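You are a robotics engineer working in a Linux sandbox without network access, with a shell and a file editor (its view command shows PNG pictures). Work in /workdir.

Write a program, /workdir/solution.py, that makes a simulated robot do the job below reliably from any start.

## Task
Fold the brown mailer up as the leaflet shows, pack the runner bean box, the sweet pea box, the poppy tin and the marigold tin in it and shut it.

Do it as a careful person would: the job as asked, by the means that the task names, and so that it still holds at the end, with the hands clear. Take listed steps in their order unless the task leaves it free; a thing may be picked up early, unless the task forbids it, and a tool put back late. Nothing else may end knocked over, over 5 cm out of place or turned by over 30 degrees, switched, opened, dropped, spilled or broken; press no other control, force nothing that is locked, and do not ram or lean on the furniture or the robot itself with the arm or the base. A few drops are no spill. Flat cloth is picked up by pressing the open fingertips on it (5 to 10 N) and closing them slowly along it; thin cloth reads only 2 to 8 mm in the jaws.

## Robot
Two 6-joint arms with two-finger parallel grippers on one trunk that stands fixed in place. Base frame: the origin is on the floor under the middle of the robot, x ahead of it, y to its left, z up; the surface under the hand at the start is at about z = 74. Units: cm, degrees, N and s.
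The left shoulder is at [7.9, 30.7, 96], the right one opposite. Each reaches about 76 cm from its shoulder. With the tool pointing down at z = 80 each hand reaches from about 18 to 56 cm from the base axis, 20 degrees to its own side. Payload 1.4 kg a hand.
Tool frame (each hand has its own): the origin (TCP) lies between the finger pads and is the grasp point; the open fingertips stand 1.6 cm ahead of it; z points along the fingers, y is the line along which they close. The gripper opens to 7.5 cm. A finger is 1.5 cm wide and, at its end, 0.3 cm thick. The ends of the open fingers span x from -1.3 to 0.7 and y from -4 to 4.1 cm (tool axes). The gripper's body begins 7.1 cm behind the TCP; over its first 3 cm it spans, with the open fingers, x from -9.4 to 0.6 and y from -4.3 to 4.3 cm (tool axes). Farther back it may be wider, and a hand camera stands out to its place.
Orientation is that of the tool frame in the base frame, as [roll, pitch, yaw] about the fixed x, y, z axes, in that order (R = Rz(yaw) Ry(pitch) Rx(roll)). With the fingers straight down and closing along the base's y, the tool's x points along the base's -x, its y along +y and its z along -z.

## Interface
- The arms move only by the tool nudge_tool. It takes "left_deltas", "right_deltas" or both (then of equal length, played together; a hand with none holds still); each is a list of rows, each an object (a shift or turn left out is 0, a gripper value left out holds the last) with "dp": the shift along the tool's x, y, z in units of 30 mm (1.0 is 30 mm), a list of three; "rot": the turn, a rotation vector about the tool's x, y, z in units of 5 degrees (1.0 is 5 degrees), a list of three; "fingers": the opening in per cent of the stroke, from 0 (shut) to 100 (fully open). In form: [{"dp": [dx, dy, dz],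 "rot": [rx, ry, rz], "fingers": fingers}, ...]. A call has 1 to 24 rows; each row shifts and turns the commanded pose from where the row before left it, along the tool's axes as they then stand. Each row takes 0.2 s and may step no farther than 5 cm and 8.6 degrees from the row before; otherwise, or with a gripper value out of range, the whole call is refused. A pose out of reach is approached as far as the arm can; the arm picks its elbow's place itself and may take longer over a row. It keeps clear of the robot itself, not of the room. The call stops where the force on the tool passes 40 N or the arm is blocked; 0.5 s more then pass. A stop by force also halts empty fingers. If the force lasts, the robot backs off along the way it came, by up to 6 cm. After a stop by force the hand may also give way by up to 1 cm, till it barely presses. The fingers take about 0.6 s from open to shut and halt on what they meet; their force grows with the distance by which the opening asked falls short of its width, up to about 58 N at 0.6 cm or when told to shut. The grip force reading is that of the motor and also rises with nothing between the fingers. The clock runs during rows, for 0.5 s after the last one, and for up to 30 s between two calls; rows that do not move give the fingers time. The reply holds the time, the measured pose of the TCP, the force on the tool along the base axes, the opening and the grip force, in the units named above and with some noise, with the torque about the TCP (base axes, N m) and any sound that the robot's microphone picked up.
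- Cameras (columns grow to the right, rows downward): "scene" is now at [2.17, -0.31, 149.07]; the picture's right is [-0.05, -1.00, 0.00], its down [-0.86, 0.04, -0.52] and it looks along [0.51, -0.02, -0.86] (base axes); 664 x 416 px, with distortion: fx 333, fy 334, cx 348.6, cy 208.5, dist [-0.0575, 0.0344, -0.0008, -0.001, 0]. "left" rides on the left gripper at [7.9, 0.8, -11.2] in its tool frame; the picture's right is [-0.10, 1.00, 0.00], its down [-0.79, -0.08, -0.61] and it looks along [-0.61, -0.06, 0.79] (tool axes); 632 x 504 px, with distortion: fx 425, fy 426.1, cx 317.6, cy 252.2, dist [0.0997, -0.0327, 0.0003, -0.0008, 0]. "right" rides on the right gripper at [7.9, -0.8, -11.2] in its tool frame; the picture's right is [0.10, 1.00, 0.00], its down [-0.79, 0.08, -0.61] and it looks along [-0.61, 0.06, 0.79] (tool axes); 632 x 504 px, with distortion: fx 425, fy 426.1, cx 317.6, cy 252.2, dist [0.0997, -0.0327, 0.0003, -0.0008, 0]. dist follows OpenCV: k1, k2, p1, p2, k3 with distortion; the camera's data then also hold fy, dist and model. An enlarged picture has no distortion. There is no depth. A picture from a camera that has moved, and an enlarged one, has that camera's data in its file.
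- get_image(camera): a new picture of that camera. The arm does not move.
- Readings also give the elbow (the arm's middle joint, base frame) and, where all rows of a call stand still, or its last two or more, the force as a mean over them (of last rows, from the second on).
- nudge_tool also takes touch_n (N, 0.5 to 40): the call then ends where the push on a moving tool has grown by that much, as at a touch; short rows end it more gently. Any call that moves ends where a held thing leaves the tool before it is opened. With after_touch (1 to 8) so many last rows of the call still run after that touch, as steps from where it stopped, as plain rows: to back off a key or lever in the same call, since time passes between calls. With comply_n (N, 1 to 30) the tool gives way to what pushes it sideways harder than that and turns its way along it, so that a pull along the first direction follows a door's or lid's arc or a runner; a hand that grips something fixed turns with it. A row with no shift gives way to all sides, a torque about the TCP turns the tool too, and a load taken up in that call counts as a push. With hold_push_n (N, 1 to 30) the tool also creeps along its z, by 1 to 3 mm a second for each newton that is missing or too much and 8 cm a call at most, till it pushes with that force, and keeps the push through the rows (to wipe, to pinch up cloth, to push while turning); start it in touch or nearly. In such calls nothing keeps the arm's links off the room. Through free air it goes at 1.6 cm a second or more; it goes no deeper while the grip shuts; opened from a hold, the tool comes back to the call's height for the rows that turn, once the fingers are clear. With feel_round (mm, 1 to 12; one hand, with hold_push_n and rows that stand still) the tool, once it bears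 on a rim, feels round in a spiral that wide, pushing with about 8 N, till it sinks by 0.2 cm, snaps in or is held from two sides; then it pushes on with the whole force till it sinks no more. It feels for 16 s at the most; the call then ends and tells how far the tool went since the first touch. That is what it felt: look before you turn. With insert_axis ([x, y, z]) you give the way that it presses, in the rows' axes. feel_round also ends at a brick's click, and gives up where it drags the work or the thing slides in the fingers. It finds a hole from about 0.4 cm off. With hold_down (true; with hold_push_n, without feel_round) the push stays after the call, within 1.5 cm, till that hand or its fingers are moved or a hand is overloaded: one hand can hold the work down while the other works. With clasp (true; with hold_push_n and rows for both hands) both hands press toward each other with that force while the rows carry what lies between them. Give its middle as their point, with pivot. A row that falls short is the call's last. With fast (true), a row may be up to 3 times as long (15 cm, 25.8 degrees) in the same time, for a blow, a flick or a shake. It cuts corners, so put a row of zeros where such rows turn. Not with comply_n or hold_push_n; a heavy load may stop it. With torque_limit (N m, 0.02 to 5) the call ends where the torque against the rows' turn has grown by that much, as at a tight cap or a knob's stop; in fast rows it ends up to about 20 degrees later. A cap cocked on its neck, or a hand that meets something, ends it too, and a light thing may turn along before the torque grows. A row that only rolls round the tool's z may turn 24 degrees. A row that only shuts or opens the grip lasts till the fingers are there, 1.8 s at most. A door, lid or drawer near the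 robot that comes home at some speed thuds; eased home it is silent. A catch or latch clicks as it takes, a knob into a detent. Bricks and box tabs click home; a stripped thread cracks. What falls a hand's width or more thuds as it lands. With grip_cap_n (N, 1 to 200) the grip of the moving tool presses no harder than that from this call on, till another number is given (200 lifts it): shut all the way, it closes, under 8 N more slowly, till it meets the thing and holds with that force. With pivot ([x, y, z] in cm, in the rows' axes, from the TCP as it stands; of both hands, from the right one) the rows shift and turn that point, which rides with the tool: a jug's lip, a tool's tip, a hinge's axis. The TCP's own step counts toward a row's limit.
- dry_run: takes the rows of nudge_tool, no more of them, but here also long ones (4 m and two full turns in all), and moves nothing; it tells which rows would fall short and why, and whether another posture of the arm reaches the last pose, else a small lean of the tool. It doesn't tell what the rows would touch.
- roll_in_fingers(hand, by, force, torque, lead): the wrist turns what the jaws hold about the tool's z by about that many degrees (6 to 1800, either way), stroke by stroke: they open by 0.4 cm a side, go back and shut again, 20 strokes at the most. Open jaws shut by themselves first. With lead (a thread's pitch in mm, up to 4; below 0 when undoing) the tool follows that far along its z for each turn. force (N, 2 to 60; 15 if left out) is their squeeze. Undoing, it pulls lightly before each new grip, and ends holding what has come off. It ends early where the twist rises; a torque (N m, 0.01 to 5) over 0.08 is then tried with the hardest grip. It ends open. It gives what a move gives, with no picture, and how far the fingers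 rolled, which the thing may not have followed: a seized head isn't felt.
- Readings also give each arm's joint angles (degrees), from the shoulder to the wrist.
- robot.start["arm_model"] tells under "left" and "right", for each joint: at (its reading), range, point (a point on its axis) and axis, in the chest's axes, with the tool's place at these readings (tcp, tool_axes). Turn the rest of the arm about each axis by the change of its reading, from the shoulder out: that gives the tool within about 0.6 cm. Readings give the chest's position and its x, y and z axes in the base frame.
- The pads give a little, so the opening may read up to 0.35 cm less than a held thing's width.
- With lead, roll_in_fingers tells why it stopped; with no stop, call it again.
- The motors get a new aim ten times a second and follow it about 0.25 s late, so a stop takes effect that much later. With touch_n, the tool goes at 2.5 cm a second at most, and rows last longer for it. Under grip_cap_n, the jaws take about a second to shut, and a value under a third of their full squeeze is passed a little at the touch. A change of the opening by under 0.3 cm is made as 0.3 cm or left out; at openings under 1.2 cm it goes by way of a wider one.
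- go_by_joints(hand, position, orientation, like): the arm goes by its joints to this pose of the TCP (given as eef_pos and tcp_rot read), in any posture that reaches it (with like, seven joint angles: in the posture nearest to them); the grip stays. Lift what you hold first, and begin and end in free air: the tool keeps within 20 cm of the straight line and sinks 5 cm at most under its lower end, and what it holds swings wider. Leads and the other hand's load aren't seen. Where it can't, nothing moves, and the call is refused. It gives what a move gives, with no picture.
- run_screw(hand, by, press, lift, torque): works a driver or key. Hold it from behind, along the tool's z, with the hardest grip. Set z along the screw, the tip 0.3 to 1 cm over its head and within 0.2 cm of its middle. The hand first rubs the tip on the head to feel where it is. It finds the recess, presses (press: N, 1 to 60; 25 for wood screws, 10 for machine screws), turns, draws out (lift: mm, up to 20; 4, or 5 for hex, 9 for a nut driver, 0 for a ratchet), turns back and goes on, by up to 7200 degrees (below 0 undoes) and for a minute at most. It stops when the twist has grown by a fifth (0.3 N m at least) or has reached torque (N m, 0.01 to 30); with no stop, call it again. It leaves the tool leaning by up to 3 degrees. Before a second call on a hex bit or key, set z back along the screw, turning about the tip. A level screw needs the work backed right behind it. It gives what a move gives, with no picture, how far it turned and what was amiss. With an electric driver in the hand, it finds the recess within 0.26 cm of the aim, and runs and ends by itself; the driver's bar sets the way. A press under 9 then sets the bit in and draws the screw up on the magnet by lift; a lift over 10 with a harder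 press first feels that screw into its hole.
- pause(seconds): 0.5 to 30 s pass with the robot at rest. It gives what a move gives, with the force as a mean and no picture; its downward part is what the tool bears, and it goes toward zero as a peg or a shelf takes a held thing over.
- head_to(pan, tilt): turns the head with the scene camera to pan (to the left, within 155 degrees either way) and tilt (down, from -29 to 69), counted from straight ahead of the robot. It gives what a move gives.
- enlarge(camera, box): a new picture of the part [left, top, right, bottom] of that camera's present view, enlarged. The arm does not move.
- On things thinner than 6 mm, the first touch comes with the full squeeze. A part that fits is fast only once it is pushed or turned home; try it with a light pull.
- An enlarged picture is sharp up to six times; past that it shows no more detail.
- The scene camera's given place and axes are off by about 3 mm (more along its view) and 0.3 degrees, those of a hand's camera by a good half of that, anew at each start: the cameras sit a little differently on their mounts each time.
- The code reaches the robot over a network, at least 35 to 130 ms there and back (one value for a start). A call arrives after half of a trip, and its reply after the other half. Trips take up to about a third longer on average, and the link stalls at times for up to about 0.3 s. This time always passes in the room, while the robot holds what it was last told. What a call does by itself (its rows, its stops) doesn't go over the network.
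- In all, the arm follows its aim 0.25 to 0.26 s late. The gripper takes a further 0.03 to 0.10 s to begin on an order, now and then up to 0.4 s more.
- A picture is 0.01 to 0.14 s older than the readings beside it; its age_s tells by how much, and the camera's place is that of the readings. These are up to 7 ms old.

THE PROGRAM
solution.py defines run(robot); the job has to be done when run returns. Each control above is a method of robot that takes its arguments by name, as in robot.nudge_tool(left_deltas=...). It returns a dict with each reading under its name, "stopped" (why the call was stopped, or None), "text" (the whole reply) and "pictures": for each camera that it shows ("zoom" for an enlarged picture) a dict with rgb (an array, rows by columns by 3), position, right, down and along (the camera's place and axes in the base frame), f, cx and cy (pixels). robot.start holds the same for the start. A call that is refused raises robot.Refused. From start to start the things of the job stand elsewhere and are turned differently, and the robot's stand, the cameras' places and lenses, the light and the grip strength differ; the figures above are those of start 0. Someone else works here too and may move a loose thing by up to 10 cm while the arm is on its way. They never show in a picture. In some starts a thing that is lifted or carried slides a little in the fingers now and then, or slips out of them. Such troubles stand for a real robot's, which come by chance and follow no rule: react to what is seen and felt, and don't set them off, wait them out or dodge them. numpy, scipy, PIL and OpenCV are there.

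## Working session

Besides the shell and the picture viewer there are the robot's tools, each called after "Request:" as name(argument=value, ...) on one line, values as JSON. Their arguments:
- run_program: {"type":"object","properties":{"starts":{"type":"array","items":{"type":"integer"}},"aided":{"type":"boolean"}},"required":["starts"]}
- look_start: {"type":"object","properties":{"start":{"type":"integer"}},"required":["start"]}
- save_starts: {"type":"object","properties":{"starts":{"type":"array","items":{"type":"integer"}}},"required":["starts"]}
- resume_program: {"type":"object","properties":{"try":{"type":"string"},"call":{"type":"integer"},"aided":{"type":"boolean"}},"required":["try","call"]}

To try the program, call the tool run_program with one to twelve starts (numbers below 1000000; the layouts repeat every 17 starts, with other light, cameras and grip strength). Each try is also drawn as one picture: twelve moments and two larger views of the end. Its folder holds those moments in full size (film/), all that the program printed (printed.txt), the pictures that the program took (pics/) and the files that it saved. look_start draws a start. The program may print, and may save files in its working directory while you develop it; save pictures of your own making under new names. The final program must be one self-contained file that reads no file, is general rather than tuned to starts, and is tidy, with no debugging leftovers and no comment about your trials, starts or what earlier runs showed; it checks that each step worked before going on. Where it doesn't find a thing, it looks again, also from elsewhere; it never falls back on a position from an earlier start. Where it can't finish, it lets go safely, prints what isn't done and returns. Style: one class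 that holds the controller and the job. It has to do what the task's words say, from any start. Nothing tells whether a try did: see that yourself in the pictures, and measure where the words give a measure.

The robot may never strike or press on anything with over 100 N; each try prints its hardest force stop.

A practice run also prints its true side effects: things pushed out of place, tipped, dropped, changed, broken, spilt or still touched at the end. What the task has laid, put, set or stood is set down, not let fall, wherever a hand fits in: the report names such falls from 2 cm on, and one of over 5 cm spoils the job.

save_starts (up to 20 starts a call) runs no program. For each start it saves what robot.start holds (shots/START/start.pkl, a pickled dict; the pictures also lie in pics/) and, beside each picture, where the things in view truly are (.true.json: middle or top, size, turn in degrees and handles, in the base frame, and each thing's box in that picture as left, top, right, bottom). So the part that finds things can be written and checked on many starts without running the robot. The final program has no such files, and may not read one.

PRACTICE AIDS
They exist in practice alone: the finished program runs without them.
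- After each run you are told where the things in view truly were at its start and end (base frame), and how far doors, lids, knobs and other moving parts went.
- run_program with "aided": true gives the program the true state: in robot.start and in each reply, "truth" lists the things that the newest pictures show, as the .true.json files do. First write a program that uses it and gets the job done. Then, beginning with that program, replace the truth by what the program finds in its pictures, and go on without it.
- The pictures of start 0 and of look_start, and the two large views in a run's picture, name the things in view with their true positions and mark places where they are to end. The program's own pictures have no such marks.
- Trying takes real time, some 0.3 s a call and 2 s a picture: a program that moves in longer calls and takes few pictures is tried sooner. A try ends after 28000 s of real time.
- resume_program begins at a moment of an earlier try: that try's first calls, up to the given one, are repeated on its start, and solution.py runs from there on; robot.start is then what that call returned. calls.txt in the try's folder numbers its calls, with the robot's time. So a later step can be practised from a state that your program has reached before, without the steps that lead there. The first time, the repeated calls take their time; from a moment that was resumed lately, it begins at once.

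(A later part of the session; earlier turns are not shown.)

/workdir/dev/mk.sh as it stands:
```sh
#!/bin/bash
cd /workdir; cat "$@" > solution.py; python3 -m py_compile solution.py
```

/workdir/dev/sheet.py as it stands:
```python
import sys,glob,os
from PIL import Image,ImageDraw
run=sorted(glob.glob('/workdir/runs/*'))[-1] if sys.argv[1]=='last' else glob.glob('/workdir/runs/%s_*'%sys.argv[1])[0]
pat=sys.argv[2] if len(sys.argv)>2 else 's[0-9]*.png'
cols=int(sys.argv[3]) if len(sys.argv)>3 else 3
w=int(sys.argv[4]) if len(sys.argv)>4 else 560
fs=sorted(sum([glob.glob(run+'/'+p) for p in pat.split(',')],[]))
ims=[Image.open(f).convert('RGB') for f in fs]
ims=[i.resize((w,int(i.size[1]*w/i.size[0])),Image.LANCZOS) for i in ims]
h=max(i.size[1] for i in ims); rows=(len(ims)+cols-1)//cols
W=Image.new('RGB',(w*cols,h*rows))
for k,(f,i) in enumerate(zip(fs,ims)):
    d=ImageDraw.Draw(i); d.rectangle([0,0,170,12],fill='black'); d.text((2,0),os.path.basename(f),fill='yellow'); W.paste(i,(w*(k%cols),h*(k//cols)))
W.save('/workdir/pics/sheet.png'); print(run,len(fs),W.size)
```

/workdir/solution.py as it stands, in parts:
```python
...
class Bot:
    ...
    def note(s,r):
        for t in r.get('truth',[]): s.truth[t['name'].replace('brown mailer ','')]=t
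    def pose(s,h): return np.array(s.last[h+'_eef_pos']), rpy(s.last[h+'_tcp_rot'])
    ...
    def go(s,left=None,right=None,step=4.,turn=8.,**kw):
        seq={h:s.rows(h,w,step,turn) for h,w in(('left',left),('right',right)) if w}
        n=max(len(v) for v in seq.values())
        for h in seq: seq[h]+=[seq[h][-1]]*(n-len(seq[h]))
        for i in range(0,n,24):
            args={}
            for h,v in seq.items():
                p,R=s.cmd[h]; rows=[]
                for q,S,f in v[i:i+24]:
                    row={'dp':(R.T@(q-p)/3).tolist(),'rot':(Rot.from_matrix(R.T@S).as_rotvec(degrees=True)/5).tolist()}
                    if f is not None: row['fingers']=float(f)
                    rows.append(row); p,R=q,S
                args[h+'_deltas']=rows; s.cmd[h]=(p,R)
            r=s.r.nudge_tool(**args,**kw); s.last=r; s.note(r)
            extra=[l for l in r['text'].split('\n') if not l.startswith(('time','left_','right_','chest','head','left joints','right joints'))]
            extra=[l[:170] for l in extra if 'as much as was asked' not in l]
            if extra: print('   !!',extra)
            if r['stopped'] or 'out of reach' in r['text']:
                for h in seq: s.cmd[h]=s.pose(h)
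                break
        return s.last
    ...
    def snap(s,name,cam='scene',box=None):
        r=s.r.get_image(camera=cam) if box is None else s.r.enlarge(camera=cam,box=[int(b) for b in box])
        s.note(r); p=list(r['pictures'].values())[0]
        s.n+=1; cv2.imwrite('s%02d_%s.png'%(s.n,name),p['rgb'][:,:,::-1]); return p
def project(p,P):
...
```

```bash
mkdir -p /workdir/src /workdir/ck; cd /workdir
cat > src/a_head.py <<'EOF'
"""Fold a roll-end mailer, pack four seed packs in it and shut it.

Lengths are in cm and angles in degrees. The mailer's own axes are u (along its
length), v (from the front wall to the lid) and w (up from the table).
"""
import cv2
import numpy as np
from scipy.ndimage import map_coordinates
from scipy.optimize import least_squares
from scipy.spatial.transform import Rotation

X, Y, Z = np.eye(3)
DOWN = np.diag([-1.0, 1.0, -1.0])
HANDS = ("left", "right")
SIDE = {"left": -1, "right": 1}  # sign of u on each hand's side of the mailer
TABLE = 74.0
CARD = 0.28

TIP = np.array([-0.25, 0.0, 1.6])  # end of the shut fingers, in tool axes
JOINTS = [0, 1, 3, 4, 5, 6]
LINK_MASS = np.array([0.6, 1.45, 1.0, 0.45, 0.35, 1.0])
# Errors of an arm: joint zeros, mount, camera seat and sag per N m.
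ERROR_MEAN = np.r_[np.zeros(18), 0.05, 0.03, 0.2, 0.35]
ERROR_SPREAD = np.r_[0.7, 0.7, 0.7, 3, 3, 3, [0.8] * 6, [0.17] * 6, 0.02, 0.03, 0.07, 0.15]
WRIST_PLAY = np.array([0, 0, 0, 0.15, 0.1, 0])

HALF_BLANK = [
    (0, -10.38), (0.55, -10.53), (0.95, -10.92), (1.1, -11.45), (9.82, -11.45), (9.82, -11.27),
    (12.53, -11.05), (15, -9.66), (15, -6.35), (14.62, -5.96), (15.92, -5.82), (15.92, -5.4),
    (22.16, -5.08), (22.16, 5.08), (15.92, 5.4), (15.92, 5.82), (14.62, 5.96), (15, 6.38),
    (15, 9.73), (12.53, 11.09), (9.82, 11.27), (9.82, 11.5), (8.98, 11.5), (8.98, 11.7),
    (9.98, 11.92), (10.97, 12.48), (11.97, 13.47), (12.96, 14.85), (13.82, 16.39), (13.82, 20.1),
    (8.98, 21.8), (8.98, 22.49), (8.47, 22.49), (8.47, 25.5), (8.2, 26.5), (7.25, 27.4),
    (6.25, 27.68), (0, 27.68)]
OUTLINE = np.array(HALF_BLANK + [(-u, v) for u, v in HALF_BLANK[-2:0:-1]])
SLOTS = [np.array([(9.2, 1.78), (9.2, 4.16), (9.65, 4.16), (9.65, 1.78)])[::a * b] * (a, b)
         for a in (1, -1) for b in (1, -1)]
TABLE_HUE = np.array([-0.24, 0.22])  # log(R/G), log(G/B)


class Unfinished(Exception):
    """A step of the job could not be done."""


def vec(*values):
    return np.array(values, float)


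def unit(v):
    return np.asarray(v, float) / np.linalg.norm(v)


def sin(degrees):
    return np.sin(np.radians(degrees))


def cos(degrees):
    return np.cos(np.radians(degrees))


def wrap(degrees, period=360):
    return (degrees + period / 2) % period - period / 2


def turn(axis, degrees=1.0):
    """Rotation matrix about a unit axis, or for a rotation vector in degrees."""
    return cv2.Rodrigues(np.radians(np.asarray(axis, float) * degrees))[0]


def turn_of(matrix):
    """Rotation vector, in degrees."""
    return Rotation.from_matrix(matrix).as_rotvec(degrees=True)


def frame(z, x):
    """Tool axes with the fingers along z and the camera's side toward x."""
    z = unit(z)
    x = unit(x - np.dot(x, z) * z)
    return np.column_stack([x, np.cross(z, x), z])


def camera_pose(picture):
    return picture["position"], np.column_stack([picture[k] for k in ("right", "down", "along")])


def posed(picture, position, axes):
    return dict(picture, position=position, right=axes[:, 0], down=axes[:, 1], along=axes[:, 2])


def project(picture, points):
    """Pixels of points; those far outside the view come out negative."""
    d = np.asarray(points, float) - picture["position"]
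    depth = d @ picture["along"]
    ahead = depth > 0.55 * np.linalg.norm(d, axis=-1)
    depth = np.where(ahead, depth, 1.0)
    x, y = d @ picture["right"] / depth, d @ picture["down"] / depth
    if "dist" in picture:
        k1, k2, p1, p2, k3 = picture["dist"]
        r2 = x * x + y * y
        gain = 1 + r2 * (k1 + r2 * (k2 + r2 * k3))
        x, y = (x * gain + 2 * p1 * x * y + p2 * (r2 + 2 * x * x),
                y * gain + 2 * p2 * x * y + p1 * (r2 + 2 * y * y))
    pixels = np.stack([picture["f"] * x + picture["cx"],
                       picture.get("fy", picture["f"]) * y + picture["cy"]], -1)
    return np.where(ahead[..., None], pixels, -99.0)


def in_view(picture, pixels, border=0):
    height, width = picture["rgb"].shape[:2]
    return np.all((pixels > border) & (pixels < vec(width, height) - 1 - border), axis=-1)


def sample(image, pixels):
    """Values of an image on a grid of pixels."""
    pixels = pixels.astype(np.float32)
    return cv2.remap(image.astype(np.float32), pixels[..., 0], pixels[..., 1], cv2.INTER_LINEAR)


def along_edges(polygon, gap=0.4):
    """Points along a counter-clockwise polygon, and the outward normals there."""
    points, normals = [], []
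    for a, b in zip(polygon, np.roll(polygon, -1, 0)):
        length = np.linalg.norm(b - a)
        count = int(length / gap + 0.2)
        for k in range(count):
            points.append(a + (b - a) * (k + 0.5) / count)
            normals.append(vec(b[1] - a[1], a[0] - b[0]) / length)
    return np.array(points), np.array(normals)


EOF
cat > src/b_motion.py <<'EOF'
class MailerJob:
    """The controller of the two arms, and the job."""

    def __init__(self, robot):
        self.robot = robot
        self.reply = robot.start
        self.chain, self.camera_seat = {}, {}
        for hand in HANDS:
            model = robot.start["arm_model"][hand]
            chest = np.array(robot.start["chest position"])
            self.chain[hand] = dict(
                at=np.array(model["at"])[JOINTS], range=np.array(model["range"])[JOINTS],
                point=np.array(model["point"])[JOINTS] + chest,
                axis=np.array([unit(model["axis"][j]) for j in JOINTS]),
                tcp=model["tcp"] + chest,
                axes=Rotation.from_matrix(np.transpose(model["tool_axes"])).as_matrix())
            tcp, axes = self.reading(hand)
            position, view = camera_pose(robot.start["pictures"][hand])
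            self.camera_seat[hand] = axes.T @ (position - tcp), axes.T @ view
        self.lens = {hand: robot.start["pictures"][hand] for hand in HANDS}
        self.errors = {hand: ERROR_MEAN.copy() for hand in HANDS}
        self.command = {hand: self.reading(hand) for hand in HANDS}
        self.aim = {hand: self.tip(hand) for hand in HANDS}
        self.scene_fix = np.zeros(3), np.eye(3)
        self.origin, self.axes = None, None

    # ----- Kinematics -----

    def forward(self, hand, angles):
        """TCP, tool axes, and the joints' points and axes, by the nominal model."""
        chain = self.chain[hand]
        rotation, shift = np.eye(3), np.zeros(3)
        points, axes = [], []
        for point, axis, angle in zip(chain["point"], chain["axis"], angles - chain["at"]):
            points.append(rotation @ point + shift)
            axes.append(rotation @ axis)
            rotation = rotation @ turn(axis, angle)
            shift = points[-1] - rotation @ point
        return (rotation @ chain["tcp"] + shift, rotation @ chain["axes"],
                np.array(points), np.array(axes))

    def inverse(self, hand, tcp, axes, guess=None):
        """Joint angles for a pose, and by how many degrees they stay within their ranges."""
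        chain = self.chain[hand]
        angles = vec(0, 40, 90, 30, 90, 0) if guess is None else np.array(guess, float)
        for _ in range(40):
            now, now_axes, points, joint_axes = self.forward(hand, angles)
            miss = np.r_[tcp - now, 15 * cv2.Rodrigues(axes @ now_axes.T)[0].ravel()]
            if np.linalg.norm(miss) < 0.01:
                low, high = chain["range"].T
                return angles, min(np.min(angles - low), np.min(high - angles))
            jacobian = np.vstack([np.cross(joint_axes, now - points).T, 15 * joint_axes.T])
            step = np.degrees(np.linalg.solve(jacobian.T @ jacobian + 0.3 * np.eye(6),
                                              jacobian.T @ miss))
            angles = angles + step * min(1, 25 / np.abs(step).max())
            angles[2] = max(angles[2], 1)
        return angles, -10 * np.linalg.norm(miss)

    def gravity_torques(self, hand, angles):
        tcp, axes, points, joint_axes = self.forward(hand, angles)
        centres = np.vstack([points[0], (points[1:4] + points[2:5]) / 2,
                             tcp + axes @ (-4.4, 0, -16.6), tcp + axes @ (-4, 0, -8.5)])
        moments = [LINK_MASS[j:] @ (centres[j:] - points[j]) for j in range(6)]
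        return 0.0981 * np.sum(np.cross(moments, -Z) * joint_axes, axis=1)

    def true_pose(self, hand, angles, errors=None, torques=None):
        """Where the TCP truly is at these joint readings."""
        errors = self.errors[hand] if errors is None else errors
        torques = self.gravity_torques(hand, angles) if torques is None else torques
        sag = np.r_[0, errors[18:], 0] * torques + WRIST_PLAY * np.tanh(torques / 0.05)
        tcp, axes, points, _ = self.forward(hand, angles + errors[:6] + sag)
        mount = turn(errors[9:12])
        return points[0] + errors[6:9] + mount @ (tcp - points[0]), mount @ axes

    def true_camera(self, hand, tcp, axes, errors=None):
        errors = self.errors[hand] if errors is None else errors
        position, view = self.camera_seat[hand]
        return tcp + axes @ (position + errors[12:15]), axes @ turn(errors[15:18]) @ view

    def reading(self, hand):
        return (np.array(self.reply[hand + "_eef_pos"]),
                Rotation.from_euler("xyz", self.reply[hand + "_tcp_rot"], degrees=True).as_matrix())

    def joints(self, hand, pose=None):
        """Joint angles at a pose as it is read (the present one by default)."""
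        guess = np.array(self.reply[hand + "_joint angles"])[JOINTS]
        return self.inverse(hand, *(pose or self.reading(hand)), guess)[0]

    def tip(self, hand, pose=None):
        """True place of the fingertips' middle, and the true tool axes."""
        tcp, axes = self.true_pose(hand, self.joints(hand, pose))
        return tcp + axes @ TIP, axes

    def order_for(self, hand, tip, axes, angles):
        """The pose to command so that the tip truly gets there, and its joint angles."""
        for _ in range(3):
            read, read_axes, _, _ = self.forward(hand, angles)
            tcp, true_axes = self.true_pose(hand, angles)
            order_axes = read_axes @ true_axes.T @ axes
            order = tip - axes @ TIP + read - tcp
            before, angles = angles, self.inverse(hand, order, order_axes, angles)[0]
            if np.abs(angles - before).max() < 1:
                break
        return (order, order_axes), angles

    # ----- Motion -----

    def rows_through(self, ways, step, swing):
        """Cut the hands' waypoints (tip, axes[, opening]) into rows that they play together."""
        rows = {hand: [] for hand in ways}
        poses = {hand: self.aim[hand] for hand in ways}
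        for k in range(max(len(way) for way in ways.values())):
            legs, count = {}, 1
            for hand, way in ways.items():
                tip, axes = poses[hand]
                goal, goal_axes, opening = (tuple(way[min(k, len(way) - 1)]) + (None,))[:3]
                goal = tip if goal is None else np.array(goal, float)
                goal_axes = axes if goal_axes is None else goal_axes
                spin = turn_of(axes.T @ goal_axes)
                legs[hand] = tip, goal - tip, axes, spin, opening
                poses[hand] = goal, goal_axes
                count = max(count, int(np.linalg.norm(goal - tip) / step + 0.999),
                            int(np.linalg.norm(spin) / swing + 0.999))
            for hand, (tip, shift, axes, spin, opening) in legs.items():
                rows[hand] += [(tip + shift * n / count, axes @ turn(spin, n / count), opening)
                               for n in range(1, count + 1)]
        return rows

    def move(self, ways, step=4.0, swing=8.0, **options):
        """Play waypoints for one hand or both. False if the move was cut short."""
        rows = self.rows_through(ways, step, swing)
        total = len(next(iter(rows.values())))
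        for first in range(0, total, 24):
            deltas, orders = {}, {}
            for hand in rows:
                orders[hand] = [self.command[hand]]
                angles = self.joints(hand, self.command[hand])
                deltas[hand + "_deltas"] = []
                for tip, axes, opening in rows[hand][first:first + 24]:
                    last, last_axes = orders[hand][-1]
                    shift, spin = np.zeros(3), np.zeros(3)
                    if not all(np.allclose(a, b) for a, b in zip((tip, axes), self.aim[hand])):
                        (order, order_axes), angles = self.order_for(hand, tip, axes, angles)
                        shift, spin = last_axes.T @ (order - last), turn_of(last_axes.T @ order_axes)
                        shift *= min(1, 4.9 / max(np.linalg.norm(shift), 1e-9))
                        spin *= min(1, 8.5 / max(np.linalg.norm(spin), 1e-9))
                    row = {"dp": (shift / 3).tolist(), "rot": (spin / 5).tolist()}
                    if opening is not None:
                        row["fingers"] = float(np.clip(opening / 7.5 * 100, 0, 100))
                    deltas[hand + "_deltas"].append(row)
                    orders[hand].append((last + last_axes @ shift, last_axes @ turn(spin)))
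                    self.aim[hand] = tip, axes
                self.command[hand] = orders[hand][-1]
            self.reply = self.robot.nudge_tool(**deltas, **options)
            self.trace(deltas)
            short = [hand for hand in rows
                     if self.reply["stopped"] or f"{hand} hand out of reach" in self.reply["text"]]
            for hand in short:
                self.command[hand] = self.reading(hand)
                self.aim[hand] = self.tip(hand)
            if short:
                return False
        return True

    def settle(self, goals, tolerance=0.1, tries=3):
        """Bring free tips to their goals in spite of the joints' friction."""
        for _ in range(tries):
            misses = {hand: goal - self.tip(hand)[0] for hand, goal in goals.items()}
            ways = {hand: [(self.aim[hand][0] + 0.8 * miss, None)]
                    for hand, miss in misses.items() if np.linalg.norm(miss) > tolerance}
            if not ways:
                return
            self.move(ways)

    def lag(self, hand):
        """How far the tip stays from its aim: the push that it gives, as by a spring."""
        return self.tip(hand)[0] - self.aim[hand][0]

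    def gap(self, hand):
        return self.reply[hand + "_finger_gap"]

    def park(self, *hands):
        """Lift the hands and take them out of the scene camera's view."""
        hands = hands or HANDS
        self.move({hand: [(np.r_[self.aim[hand][0][:2], max(self.aim[hand][0][2], 90)], None),
                          (vec(34, -42 * SIDE[hand], 94), DOWN)] for hand in hands})

    def at(self, u, v, w=0.0):
        """A point given in the mailer's axes."""
        return self.origin + self.axes @ vec(u, v, w)

EOF
cat > src/c_vision.py <<'EOF'
    # ----- Seeing the flat blank -----

    def scene(self, points=None, margin=3.0):
        """A picture from the head, enlarged round the given points."""
        shift, rotation = self.scene_fix

        def mended(picture):
            position, view = camera_pose(picture)
            return posed(picture, position + shift, rotation @ view)

        if points is None:
            self.overview = self.robot.get_image(camera="scene")["pictures"]["scene"]
            return mended(self.overview)
        corners = np.reshape(points, (-1, 1, 3)) + margin * np.vstack([np.eye(3), -np.eye(3)])
        pixels = project(mended(self.overview), corners.reshape(-1, 3))
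        size = vec(*self.overview["rgb"].shape[1::-1])
        box = np.r_[np.clip(pixels.min(0), 0, size - 40), np.clip(pixels.max(0), 40, size)]
        reply = self.robot.enlarge(camera="scene", box=[int(b) for b in box])
        return mended(reply["pictures"]["zoom"])

    def hand_view(self, hand):
        picture = self.robot.get_image(camera=hand)["pictures"][hand]
        return posed(picture, *self.true_camera(hand, *self.true_pose(hand, self.joints(hand))))

    @staticmethod
    def colours(picture):
        """Masks of the card and of the table, and every pixel's hue without the colour cast."""
        logs = np.log(cv2.GaussianBlur(picture["rgb"].astype(np.float32), (0, 0), 0.8) + 4)
        hue = logs[..., :2] - logs[..., 1:]
        some, centre = hue[::4, ::4].reshape(-1, 2), TABLE_HUE
        for radius in (0.12, 0.09, 0.06, 0.05):
            near = np.linalg.norm(some - centre, axis=1) < radius
            if near.sum() > 100:
                centre = some[near].mean(0)
        hue = hue - 0.8 * (centre - TABLE_HUE)
        table = np.linalg.norm(hue - TABLE_HUE, axis=2) < 0.11
        card = np.all((hue > (0.06, 0.14)) & (hue < (0.33, 0.5)), axis=2)
        return card, table, hue

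    def match_blank(self, picture, origin, axes, reach, turns, scale):
        """The blank's pose, near the given one, that best fits the picture's colours."""
        card, table, _ = self.colours(picture)
        half, span = int(30 * scale), int((30 + reach) * scale)
        middle = vec(0, 7, 0)
        grid = np.arange(-span, span + 1) / scale
        plane = np.dstack([*np.meshgrid(grid, grid), np.full((len(grid),) * 2, CARD)])
        seen = sample(card * 1.0 - table, project(picture, origin + (plane + middle) @ axes.T))
        found = []
        for angle in turns:
            shape = np.zeros((2 * half + 1,) * 2, np.uint8)
            corners = (OUTLINE - middle[:2]) @ turn(Z, angle)[:2, :2].T * scale + half
            cv2.fillPoly(shape, [np.round(corners * 8).astype(np.int32)], 1, shift=3)
            pattern = 2.0 * shape - cv2.dilate(shape, np.ones((int(4 * scale) + 1,) * 2, np.uint8))
            fit = cv2.matchTemplate(seen, pattern.astype(np.float32), cv2.TM_CCORR)
            _, score, _, place = cv2.minMaxLoc(fit)
            found.append((score, angle, (vec(*place) - (span - half)) / scale))
        _, angle, shift = max(found, key=lambda f: f[0])
        turned = axes @ turn(Z, angle)
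        return origin + axes @ (middle + np.r_[shift, 0]) - turned @ middle, turned

    @staticmethod
    def find_edges(picture, layers, points, normals, reach):
        """Look across each expected edge for the step from card to table."""
        red, card, table = layers
        pixels = project(picture, points)
        tangent = project(picture, points + 0.05 * np.cross(Z, normals)) - pixels
        across = tangent[:, ::-1] * (1, -1) / (np.linalg.norm(tangent, axis=1)[:, None] + 1e-9)
        outward = project(picture, points + 0.05 * normals) - pixels
        across *= np.sign(np.sum(across * outward, axis=1))[:, None]
        steps = np.arange(-reach - 6, reach + 6.01, 0.5)
        lines = (pixels[:, None] + steps[:, None] * across[:, None]).transpose(2, 0, 1)[::-1]
        level = map_coordinates(red, lines, order=1, mode="nearest")
        on_card, on_table = (map_coordinates(mask, lines, order=0) for mask in (card, table))
        drop = np.pad(level[:, :-2] - level[:, 2:], ((0, 0), (1, 1)))
        k = np.arange(12, len(steps) - 12)
        score = drop[:, k] * (on_card[:, k - 5] & on_card[:, k - 9]
                              & (on_table[:, k + 5] | on_table[:, k + 8] | on_table[:, k + 12]))
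        best, each = k[score.argmax(1)], np.arange(len(points))
        a, b, c = (drop[each, best + n] for n in (-1, 0, 1))
        offset = steps[best] + np.clip(0.25 * (a - c) / np.minimum(a - 2 * b + c, -1e-6), -0.5, 0.5)
        good = (score.max(1) > 6) & in_view(picture, pixels, 6)
        return good, pixels + offset[:, None] * across, across

    def fit_view(self, picture, origin, axes):
        """The camera's pose if the blank lies at the given one, and that pose's weight matrix."""
        card, table, _ = self.colours(picture)
        layers = cv2.GaussianBlur(picture["rgb"][..., 0].astype(np.float32), (0, 0), 0.7), card, table
        rough, rough_axes = self.match_blank(picture, origin, axes, 4, range(-8, 9, 2), 3)
        position, view = camera_pose(picture)
        position = origin + axes @ rough_axes.T @ (position - rough)
        view = axes @ rough_axes.T @ view
        points, normals = map(np.vstack, zip(*[along_edges(p) for p in [OUTLINE] + SLOTS]))
        points, normals = origin + CARD * Z + points @ axes[:, :2].T, normals @ axes[:, :2].T

        def camera(x):
            return posed(picture, position + x[:3], turn(x[3:]) @ view)

        x = np.zeros(6)
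        for reach in (25, 14, 7, 3, 2):
            good, edges, across = self.find_edges(camera(x), layers, points, normals, reach)
            if good.sum() < 60:
                return None
            fit = least_squares(
                lambda x: np.r_[np.sum((project(camera(x), points[good]) - edges[good])
                                       * across[good], axis=1), 0.1 * x],
                x, loss="cauchy", f_scale=max(reach / 5, 0.5))
            x = fit.x
        if np.mean(np.abs(fit.fun[:-6]) < 1) < 0.85:
            return None
        return camera_pose(camera(x)), fit.jac.T @ fit.jac

    def find_blank(self):
        """Locate the flat blank from the head; its known size also trues that camera."""
        for _ in range(3):
            origin, axes = self.match_blank(self.scene(), vec(36, 0, TABLE), np.eye(3), 32,
                                            range(0, 360, 6), 1)
            picture = self.scene(origin + OUTLINE @ axes[:, :2].T, 2)
            origin, axes = self.match_blank(picture, origin, axes, 3, range(-6, 7), 3)
            fitted = self.fit_view(picture, origin, axes)
            if fitted is None:
                continue
            (position, view), _ = fitted
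            given, given_view = camera_pose(picture)
            twist = turn(Z, turn_of(given_view @ view.T)[2])
            self.axes = twist @ axes
            self.origin = np.r_[(given + twist @ (origin - position))[:2], TABLE]
            if not self.scene_fix[0].any():
                self.scene_fix = (position - given)[2] * Z, twist @ view @ given_view.T
            return
        raise Unfinished("the flat mailer was not found")

    # ----- Calibrating the arms on the blank -----

    def is_free(self, hand, tip, axes, guess=None, floor=TABLE + 4):
        """Joint angles if the pose is in easy reach and clear of the table and the robot's stand."""
        tcp = tip - axes @ TIP
        camera, heel = tcp + axes @ (9, 0, -11), tcp + axes @ (-9, 0, -7)
        if min(camera[2], heel[2]) < floor + 2 or min(camera[0], heel[0]) < 23:
            return None
        angles, margin = self.inverse(hand, tcp, axes, guess)
        return angles if margin > 7 else None

    def calibration_poses(self, hand, count):
        """Varied poses from which the hand's camera sees much of the blank's outline."""
        rng = np.random.default_rng(0)
        outline = self.origin + along_edges(OUTLINE, 1.0)[0] @ self.axes[:, :2].T
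        poses = []
        for _ in range(3000):
            tip = vec(rng.uniform(30, 46), -SIDE[hand] * rng.uniform(-4, 26), rng.uniform(81, 87))
            axes = turn(np.r_[rng.uniform(-38, 38, 2), 0]) @ turn(Z, rng.uniform(-90, 90)) @ DOWN
            camera = posed(self.lens[hand], *self.true_camera(hand, tip - axes @ TIP, axes))
            pixels = project(camera, outline)
            pixels = pixels[in_view(camera, pixels, 10) & (pixels[:, 1] < 300)]
            if len(pixels) > 55 and np.sqrt(np.linalg.eigvalsh(np.cov(pixels.T))[0]) > 55:
                angles = self.is_free(hand, tip, axes)
                if angles is not None and np.all(np.abs(angles[3:] - (15, 90, 0)) < (60, 55, 85)):
                    poses.append((angles, tip, axes))
            if len(poses) == 60:
                break
        chosen = poses[:1]
        while len(chosen) < min(count, len(poses)):
            chosen.append(max(poses, key=lambda p: min(np.linalg.norm(p[0] - c[0]) for c in chosen)))
        return [pose[1:] for pose in sorted(chosen, key=lambda p: p[0][5])]

    def fit_errors(self, hand, views):
        """Fit the arm's errors to views (joint angles, camera pose, weight). Gives the worst miss."""
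        terms = []
        for angles, (position, view), weight in views:
            lever = np.eye(6)
            lever[:3, 3:] = np.radians(np.cross(np.eye(3), 16 * view[:, 2]).T)
            spread = lever @ np.linalg.inv(weight) @ lever.T + np.diag([0.05] * 3 + [0.1] * 3) ** 2
            terms.append((angles, self.gravity_torques(hand, angles), position, view, lever,
                          np.linalg.inv(np.linalg.cholesky(spread))))

        def misses(errors):
            out = [(errors - ERROR_MEAN) / ERROR_SPREAD]
            for angles, torques, position, view, lever, whiten in terms:
                pose = self.true_pose(hand, angles, errors, torques)
                at, axes = self.true_camera(hand, *pose, errors)
                spin = np.degrees(cv2.Rodrigues(axes @ view.T)[0].ravel())
                out.append(whiten @ lever @ np.r_[at - position, spin])
            return np.concatenate(out)

        fit = least_squares(misses, self.errors[hand], loss="soft_l1", f_scale=2, max_nfev=8)
        self.errors[hand] = fit.x
        self.aim[hand] = self.tip(hand, self.command[hand])
        return np.linalg.norm(fit.fun[len(ERROR_MEAN):].reshape(-1, 6), axis=1)

    def calibrate(self, hand, count=8):
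        views = []
        for tip, axes in self.calibration_poses(hand, count):
            self.move({hand: [(tip, axes, 0), (tip, axes)]})
            fitted = self.fit_view(self.hand_view(hand), self.origin, self.axes)
            if fitted:
                views.append((self.joints(hand), *fitted))
        self.park(hand)
        misses = self.fit_errors(hand, views)
        self.log("calibrated", hand, len(views), misses, self.errors[hand])

EOF
cat > src/z_dev.py <<'EOF'
    # ----- development only -----
    calls = 0
    shots = 0
    truth = None
    def log(self, *a): print('[%.0f]' % self.reply['time'], *a, flush=True)
    def trace(self, deltas):
        self.note(self.reply)
        extra=[l[:200] for l in self.reply['text'].split('\n') if not l.startswith(('time','left_','right_','chest','head','left joints','right joints')) and 'as much as was asked' not in l]
        if extra: self.log('!!', extra)
    def note(self, r):
        if self.truth is None: self.truth = {}
        for t in r.get('truth', []): self.truth[t['name'].replace('brown mailer ', '')] = dict(t, when=self.robot.n)
    def true_angles(self):
        return {''.join(w[0] for w in k.split()): round(t['now']) for k, t in self.truth.items() if 'now' in t and abs(t['now']) > .5 and t['when'] >= self.robot.n - 1}
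    def show(self, tag, *hands):
        m = self.truth.get('brown mailer', {})
        self.log(tag, *['%s uvw %s lag %s' % (h[0], (self.axes.T @ (self.tip(h)[0] - self.origin)).round(1), (self.axes.T @ self.lag(h)).round(1)) for h in hands], str(self.true_angles()).replace("'", ''), m.get('centre'), m.get('yaw'), m.get('tilt') or '')
    def snap(self, name, where=(0, 3, 3), r=16):
        if isinstance(where, str):
            p = self.hand_view(where)
        else:
            p = self.scene([self.at(*where)], r)
        self.shots += 1; cv2.imwrite('s%02d_%s.png' % (self.shots, name), p['rgb'][:, :, ::-1]); return p
    def save(self, name):
        import pickle, os
        d = {k: v for k, v in self.__dict__.items() if k != 'robot'}
        pickle.dump((d, self.robot.n), open(name + '.ck', 'wb')); self.log('CHECKPOINT', name, os.path.basename(os.getcwd()), 'call', self.robot.n)
    @classmethod
    def load(cls, robot, path):
        import pickle
        d, n = pickle.load(open('/workdir/runs/' + path + '.ck', 'rb')); j = cls.__new__(cls); j.__dict__.update(d); j.robot = Spy(robot, j); j.robot.n = n; j.shots = 0; return j
    @classmethod
    def fresh(cls, robot):
        j = cls(robot); j.robot = Spy(robot, j); j.note(robot.start); return j

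class Spy:
    def __init__(s, r, j): s.r = r; s.n = 0; s.j = j; s.start = r.start; s.Refused = r.Refused
    def __getattr__(s, k):
        def f(**kw):
            out = getattr(s.r, k)(**kw); s.n += 1; s.j.note(out); return out
        return f
np.set_printoptions(precision=2, suppress=True, linewidth=220)
EOF
cat > dev/b.sh <<'EOF'
#!/bin/bash
cd /workdir; cat src/[a-y]_*.py src/z_dev.py "$@" > solution.py; python3 -m py_compile solution.py
EOF
chmod +x dev/b.sh
cat > dev/e5.py <<'EOF'
def run(robot):
    j=MailerJob.fresh(robot); j.robot.head_to(pan=0,tilt=62)
    j.move({h:[(None,None,0)] for h in HANDS}); j.park(); j.find_blank(); j.log(j.origin,turn_of(j.axes),j.scene_fix[0],turn_of(j.scene_fix[1]))
    for h in HANDS: j.calibrate(h)
    j.find_blank(); j.log(j.origin,turn_of(j.axes)); j.save('cal')
    U,V=j.axes[:,0],j.axes[:,1]
    RL=turn(X,-25)@turn(Z,-30)@DOWN
    j.move({'left':[(j.at(-3,0,10),RL),(j.at(-3,0,1),RL)]})
    for w in (.6,.3,0,-.3,-.6): j.move({'left':[(j.at(-3,0,w),RL)]}); j.show(w,'left'); print(j.reply['left_ft_force'])
    R=frame(-Z*cos(35)-U*sin(35),-V)
    j.move({'right':[(j.at(24,0,10),R),(j.at(24,0,1),R)]})
    for w in (.6,.3,0,-.2): j.move({'right':[(j.at(24,0,w),R)]}); j.show(w,'right')
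    j.snap('a',(16,0,2),7)
    for u in (23,22.5,22,21.5,21,20.5):
        j.move({'right':[(j.at(u,0,-.2),R)]},step=.3); j.show(u,'right')
    j.snap('b',(16,0,2),7)
    for u,w in ((20.3,.4),(20,1),(19.5,2),(18.5,3),(17,4),(15,5)):
        j.move({'right':[(j.at(u,0,w),R)]},step=.3); j.show((u,w),'right')
    j.snap('c',(16,0,2),7)
    j.move({'right':[(j.at(24,0,5),R)]},step=2); j.show('off')
    j.snap('d',(16,0,2),7)
EOF
dev/b.sh dev/e5.py
```

```text
(no output)
```

Request:
run_program(starts=[8], aided=true)

```text
start 8: the program ran to its end; ended at 88 s after 69 calls; force stops 0; side effects: seed mailer is still touched; picture: runs/009_start8/film.png
truly, at the start (base frame, cm): brown mailer middle [39.4, -6.9, 74.1], turned -82.0 degrees; runner bean box middle [50.6, 17.7, 75.0], turned -42.0 degrees; brown mailer inside top [39.8, -6.8, 74.3], turned -82.0 degrees; sweet pea box middle [30.8, 37.5, 74.9], turned 104.0 degrees; poppy tin middle [44.0, -43.9, 74.8], turned 118.0 degrees; marigold tin middle [60.8, -43.6, 74.8], turned -31.0 degrees; brown mailer left front ear middle [29.4, 4.1, 74.1], turned to -0.0 degrees (shut 90.0, open 0.0); brown mailer left wall top middle [37.2, 9.2, 74.1], turned to 0.0 degrees (shut 90.0, open 0.0); brown mailer left inner wall middle [36.8, 12.4, 74.1], turned to 0.0 degrees (shut 90.0, open 0.0); brown mailer left outer wall middle [37.7, 6.0, 74.1], turned to -0.0 degrees (shut 90.0, open 0.0); brown mailer front wall middle [31.0, -8.0, 74.1], turned to 0.0 degrees (shut 90.0, open 0.0); brown mailer left back ear middle [46.1, 6.4, 74.1], turned to 0.0 degrees (shut 90.0, open 0.0); brown mailer back wall middle [47.9, -5.7, 74.1], turned to -0.0 degrees (shut 90.0, open 0.0); brown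 mailer right front ear middle [32.7, -20.1, 74.1], turned to -0.0 degrees (shut 90.0, open 0.0); brown mailer left lid wing middle [54.8, 6.4, 74.1], turned to 0.0 degrees (shut 90.0, open 0.0); brown mailer right inner wall middle [42.0, -26.1, 74.1], turned to 0.0 degrees (shut 90.0, open 0.0)
truly, at the end (base frame, cm): brown mailer middle [39.3, -5.9, 74.1], turned -83.0 degrees; runner bean box middle [50.6, 17.7, 75.0], turned -42.0 degrees; brown mailer inside top [39.7, -5.8, 74.3], turned -83.0 degrees; poppy tin middle [44.0, -43.9, 74.8], turned 118.0 degrees; marigold tin middle [60.8, -43.6, 74.8], turned -31.0 degrees; brown mailer right inner wall middle [41.6, -25.2, 74.2], turned to -0.0 degrees (shut 90.0, open 0.0); brown mailer back wall middle [47.8, -4.9, 74.1], turned to 0.0 degrees (shut 90.0, open 0.0); brown mailer front wall middle [30.8, -6.9, 74.2], turned to 0.0 degrees (shut 90.0, open 0.0); brown mailer left outer wall middle [37.8, 7.0, 74.2], turned to 0.0 degrees (shut 90.0, open 0.0); brown mailer right wall top middle [41.2, -22.0, 74.2], turned to -0.0 degrees (shut 90.0, open 0.0); brown mailer left back ear middle [46.2, 7.3, 74.2], turned to 0.0 degrees (shut 90.0, open 0.0); brown mailer left front ear middle [29.5, 5.3, 74.2], turned to 0.0 degrees (shut 90.0, open 0.0); brown mailer left wall top middle [37.4, 10.3, 74.2], turned to 0.0 degrees (shut 90.0, open 0.0); brown mailer right outer wall middle [40.8, -18.8, 74.2], turned to 0.0 degrees (shut 90.0, open 0.0); brown mailer right back ear middle [49.1, -17.0, 74.2], turned to 0.0 degrees (shut 90.0, open 0.0); brown mailer left inner wall middle [37.0, 13.4, 74.2], turned to 0.0 degrees (shut 90.0, open 0.0)
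truly, parts that move: brown mailer left front ear turns from 90 (shut) to 0 (open) degrees: -0 at the start, -0 to -0 on the way, 0 at the end; brown mailer left wall top turns from 90 (shut) to 0 (open) degrees: 0 at the start, 0 to 0 on the way, 0 at the end; brown mailer left inner wall turns from 90 (shut) to 0 (open) degrees: 0 at the start, 0 to 0 on the way, 0 at the end; brown mailer left outer wall turns from 90 (shut) to 0 (open) degrees: -0 at the start, -0 to -0 on the way, 0 at the end; brown mailer front wall turns from 90 (shut) to 0 (open) degrees: 0 at the start, 0 to 0 on the way, 0 at the end; brown mailer left back ear turns from 90 (shut) to 0 (open) degrees: 0 at the start, 0 to 0 on the way, 0 at the end; brown mailer back wall turns from 90 (shut) to 0 (open) degrees: -0 at the start, -0 to -0 on the way, 0 at the end; brown mailer right front ear turns from 90 (shut) to 0 (open) degrees: -0 at the start, -0 to -0 on the way, 0 at the end
[5] [39.68 -6.56 74.  ] [  0.     0.   -82.35] [-0.   -0.   -0.07] [ 0.44 -0.07  0.  ]
[31] calibrated left 8 [1.05 0.5  1.45 1.06 0.88 2.31 1.89 1.21] [-0.11 -0.33 -0.09  0.11 -1.2   1.98  0.49  0.49 -0.19  0.14 -0.41  0.15 -0.1  -0.19  0.23 -0.12  0.02  0.03  0.04  0.03  0.19  0.31]
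[55] calibrated right 8 [17.19 25.5  22.81 17.07 22.97 22.83 22.66 27.15] [-0.1  -0.07 -0.04 -0.14  0.13  0.3  -0.3   0.2  -0.1   0.05 -0.04 -0.1  -0.07  0.24  0.01 -0.05 -0.09  0.24 -0.   -0.17  0.16  0.36]
[55] [39.71 -6.59 74.  ] [  0.     0.   -82.34]
[55] CHECKPOINT cal 009_start8 call 41
[60] 0.6 l uvw [-2.8  0.3  1. ] lag [0.2 0.3 0.4] {} [39.4, -6.9, 74.1] -82.0 
[-0.3, 0.6, 0.5]
[61] 0.3 l uvw [-3.   0.3  0.6] lag [0.  0.3 0.3] {} [39.4, -6.9, 74.1] -82.0 
[-3.8, 2.7, 0.0]
[62] 0 l uvw [-3.   0.2  0.5] lag [0.  0.2 0.5] {} [39.4, -6.9, 74.1] -82.0 
[-1.4, 1.0, 1.2]
[63] -0.3 l uvw [-2.9  0.2  0.5] lag [0.1 0.2 0.8] {} [39.4, -6.9, 74.1] -82.0 
[-0.8, 1.4, 2.5]
[64] -0.6 l uvw [-3.   0.2  0.4] lag [0.  0.2 1. ] {} [39.4, -6.9, 74.1] -82.0 
[-1.2, 2.1, 2.5]
[67] 0.6 r uvw [23.9 -0.2  0.8] lag [-0.1 -0.2  0.2] {} [39.4, -6.9, 74.1] -82.0 
[68] 0.3 r uvw [23.9 -0.1  0.6] lag [-0.1 -0.1  0.3] {} [39.4, -6.9, 74.1] -82.0 
[68] 0 r uvw [24.  -0.   0.5] lag [-0.  -0.   0.5] {} [39.4, -6.9, 74.1] -82.0 
[69] -0.2 r uvw [23.9 -0.   0.5] lag [-0.1 -0.   0.7] {} [39.4, -6.9, 74.1] -82.0 
[71] 23 r uvw [23.8  0.1  0.5] lag [0.8 0.1 0.7] {} [39.4, -6.9, 74.1] -82.0 
[72] 22.5 r uvw [23.5  0.2  0.5] lag [1.  0.2 0.7] {} [39.4, -6.9, 74.1] -82.0 
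[73] 22 r uvw [23.3  0.2  0.5] lag [1.3 0.2 0.7] {} [39.4, -6.9, 74.1] -82.0 
[74] 21.5 r uvw [22.8  0.4  0.5] lag [1.3 0.4 0.7] {} [39.4, -6.9, 74.1] -82.0 
[75] 21 r uvw [22.4  0.5  0.5] lag [1.4 0.5 0.7] {} [39.4, -6.9, 74.1] -82.0 
[76] 20.5 r uvw [22.4  0.5  0.5] lag [1.9 0.5 0.7] {} [39.4, -6.9, 74.1] -82.0 
[77] (20.3, 0.4) r uvw [22.3  0.4  0.5] lag [2.  0.4 0.1] {} [39.4, -6.8, 74.1] -82.0 
[79] (20, 1) r uvw [21.9  0.4  0.5] lag [ 1.9  0.4 -0.5] {} [39.4, -6.4, 74.1] -83.0 
[80] (19.5, 2) r uvw [19.7  0.   1.5] lag [ 0.2  0.  -0.5] {} [39.3, -5.9, 74.1] -83.0 
[82] (18.5, 3) r uvw [18.7  0.2  2.7] lag [ 0.2  0.2 -0.3] {} [39.3, -5.9, 74.1] -83.0 
[84] (17, 4) r uvw [17.2 -0.1  3.7] lag [ 0.2 -0.1 -0.3] {} [39.3, -5.9, 74.1] -83.0 
[86] (15, 5) r uvw [15.3 -0.1  4.7] lag [ 0.3 -0.1 -0.3] {} [39.3, -5.9, 74.1] -83.0 
[88] off {} [39.3, -5.9, 74.1] -83.0
```

```bash
cd /workdir; python3 dev/sheet.py last 's0*.png' 2 500; head -12 runs/009*/printed.txt; tail -3 runs/009*/calls.txt
```

```text
/workdir/runs/009_start8 4 (1000, 624)
[5] [39.68 -6.56 74.  ] [  0.     0.   -82.35] [-0.   -0.   -0.07] [ 0.44 -0.07  0.  ]
[31] calibrated left 8 [1.05 0.5  1.45 1.06 0.88 2.31 1.89 1.21] [-0.11 -0.33 -0.09  0.11 -1.2   1.98  0.49  0.49 -0.19  0.14 -0.41  0.15 -0.1  -0.19  0.23 -0.12  0.02  0.03  0.04  0.03  0.19  0.31]
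[55] calibrated right 8 [17.19 25.5  22.81 17.07 22.97 22.83 22.66 27.15] [-0.1  -0.07 -0.04 -0.14  0.13  0.3  -0.3   0.2  -0.1   0.05 -0.04 -0.1  -0.07  0.24  0.01 -0.05 -0.09  0.24 -0.   -0.17  0.16  0.36]
[55] [39.71 -6.59 74.  ] [  0.     0.   -82.34]
[55] CHECKPOINT cal 009_start8 call 41
[60] 0.6 l uvw [-2.8  0.3  1. ] lag [0.2 0.3 0.4] {} [39.4, -6.9, 74.1] -82.0 
[-0.3, 0.6, 0.5]
[61] 0.3 l uvw [-3.   0.3  0.6] lag [0.  0.3 0.3] {} [39.4, -6.9, 74.1] -82.0 
[-3.8, 2.7, 0.0]
[62] 0 l uvw [-3.   0.2  0.5] lag [0.  0.2 0.5] {} [39.4, -6.9, 74.1] -82.0 
[-1.4, 1.0, 1.2]
[63] -0.3 l uvw [-2.9  0.2  0.5] lag [0.1 0.2 0.8] {} [39.4, -6.9, 74.1] -82.0 
67 86.1 s enlarge
68 87.7 s nudge_tool
69 87.8 s enlarge
```

View /workdir/pics/sheet.png

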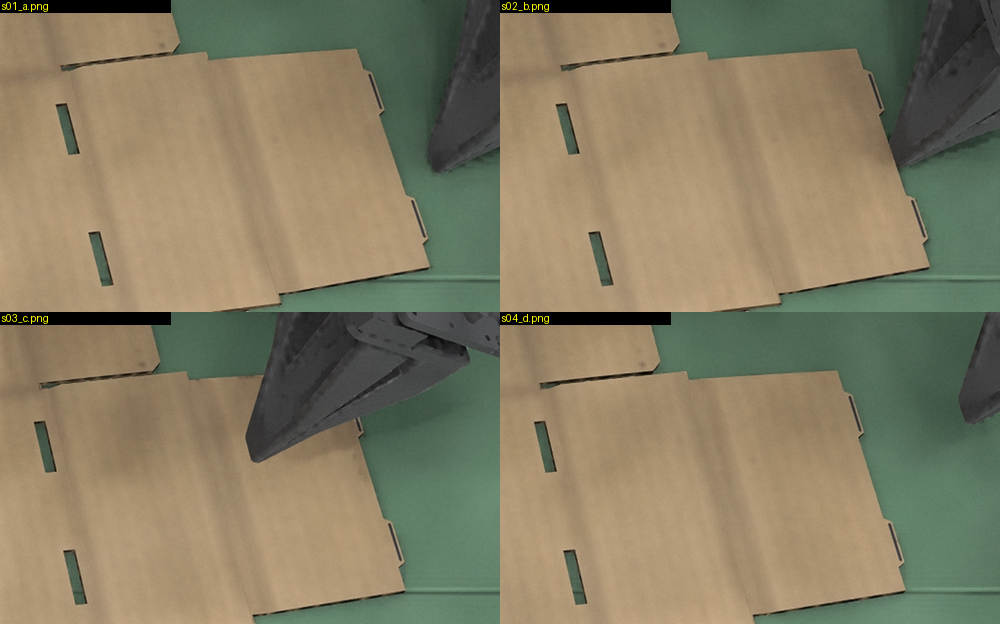

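```bash
cd /workdir; python3 - <<'EOF'
s=open('src/c_vision.py').read()
s=s.replace('''        fit = least_squares(misses, self.errors[hand], loss="soft_l1", f_scale=2, max_nfev=8)
''','''        fit = least_squares(misses, self.errors[hand], x_scale=10 * ERROR_SPREAD, max_nfev=8)
''')
open('src/c_vision.py','w').write(s)
EOF
cat > dev/e5.py <<'EOF'
def run(robot):
    j=MailerJob.fresh(robot); j.robot.head_to(pan=0,tilt=62)
    j.move({h:[(None,None,0)] for h in HANDS}); j.park(); j.find_blank()
    for h in HANDS: j.calibrate(h)
    j.find_blank(); j.log(j.origin,turn_of(j.axes)); j.save('cal')
    U,V=j.axes[:,0],j.axes[:,1]
    RL=turn(X,-25)@turn(Z,-30)@DOWN
    j.move({'left':[(j.at(-3,0,10),RL),(j.at(-3,0,1),RL)]})
    for w in (-.5,-1.5,-3): j.move({'left':[(j.at(-3,0,w),RL)]}); j.show(w,'left'); print(j.reply['left_ft_force'])
    j.save('held')
    for tilt in (20,45,60):
        R=frame(-Z*cos(tilt)-U*sin(tilt),-V)
        j.move({'right':[(j.at(24,0,10),R),(j.at(23.3,0,1),R)]})
        for w in (.3,0,-.2): j.move({'right':[(j.at(23.3,0,w),R)]})
        j.show(tilt,'right')
        for u in (22,21,20):
            j.move({'right':[(j.at(u,0,-.2),R)]},step=.3); j.show(u,'right')
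        for u,w in ((20,.3),(20,.6),(20,1),(19.5,2),(17,4)):
            j.move({'right':[(j.at(u,0,w),R)]},step=.3); j.show((u,w),'right')
        j.snap('c',(16,0,2),7)
        j.move({'right':[(j.at(24,0,5),R)]},step=2); j.show('off')
        if j.true_angles(): break
EOF
dev/b.sh dev/e5.py
```

```text
(no output)
```

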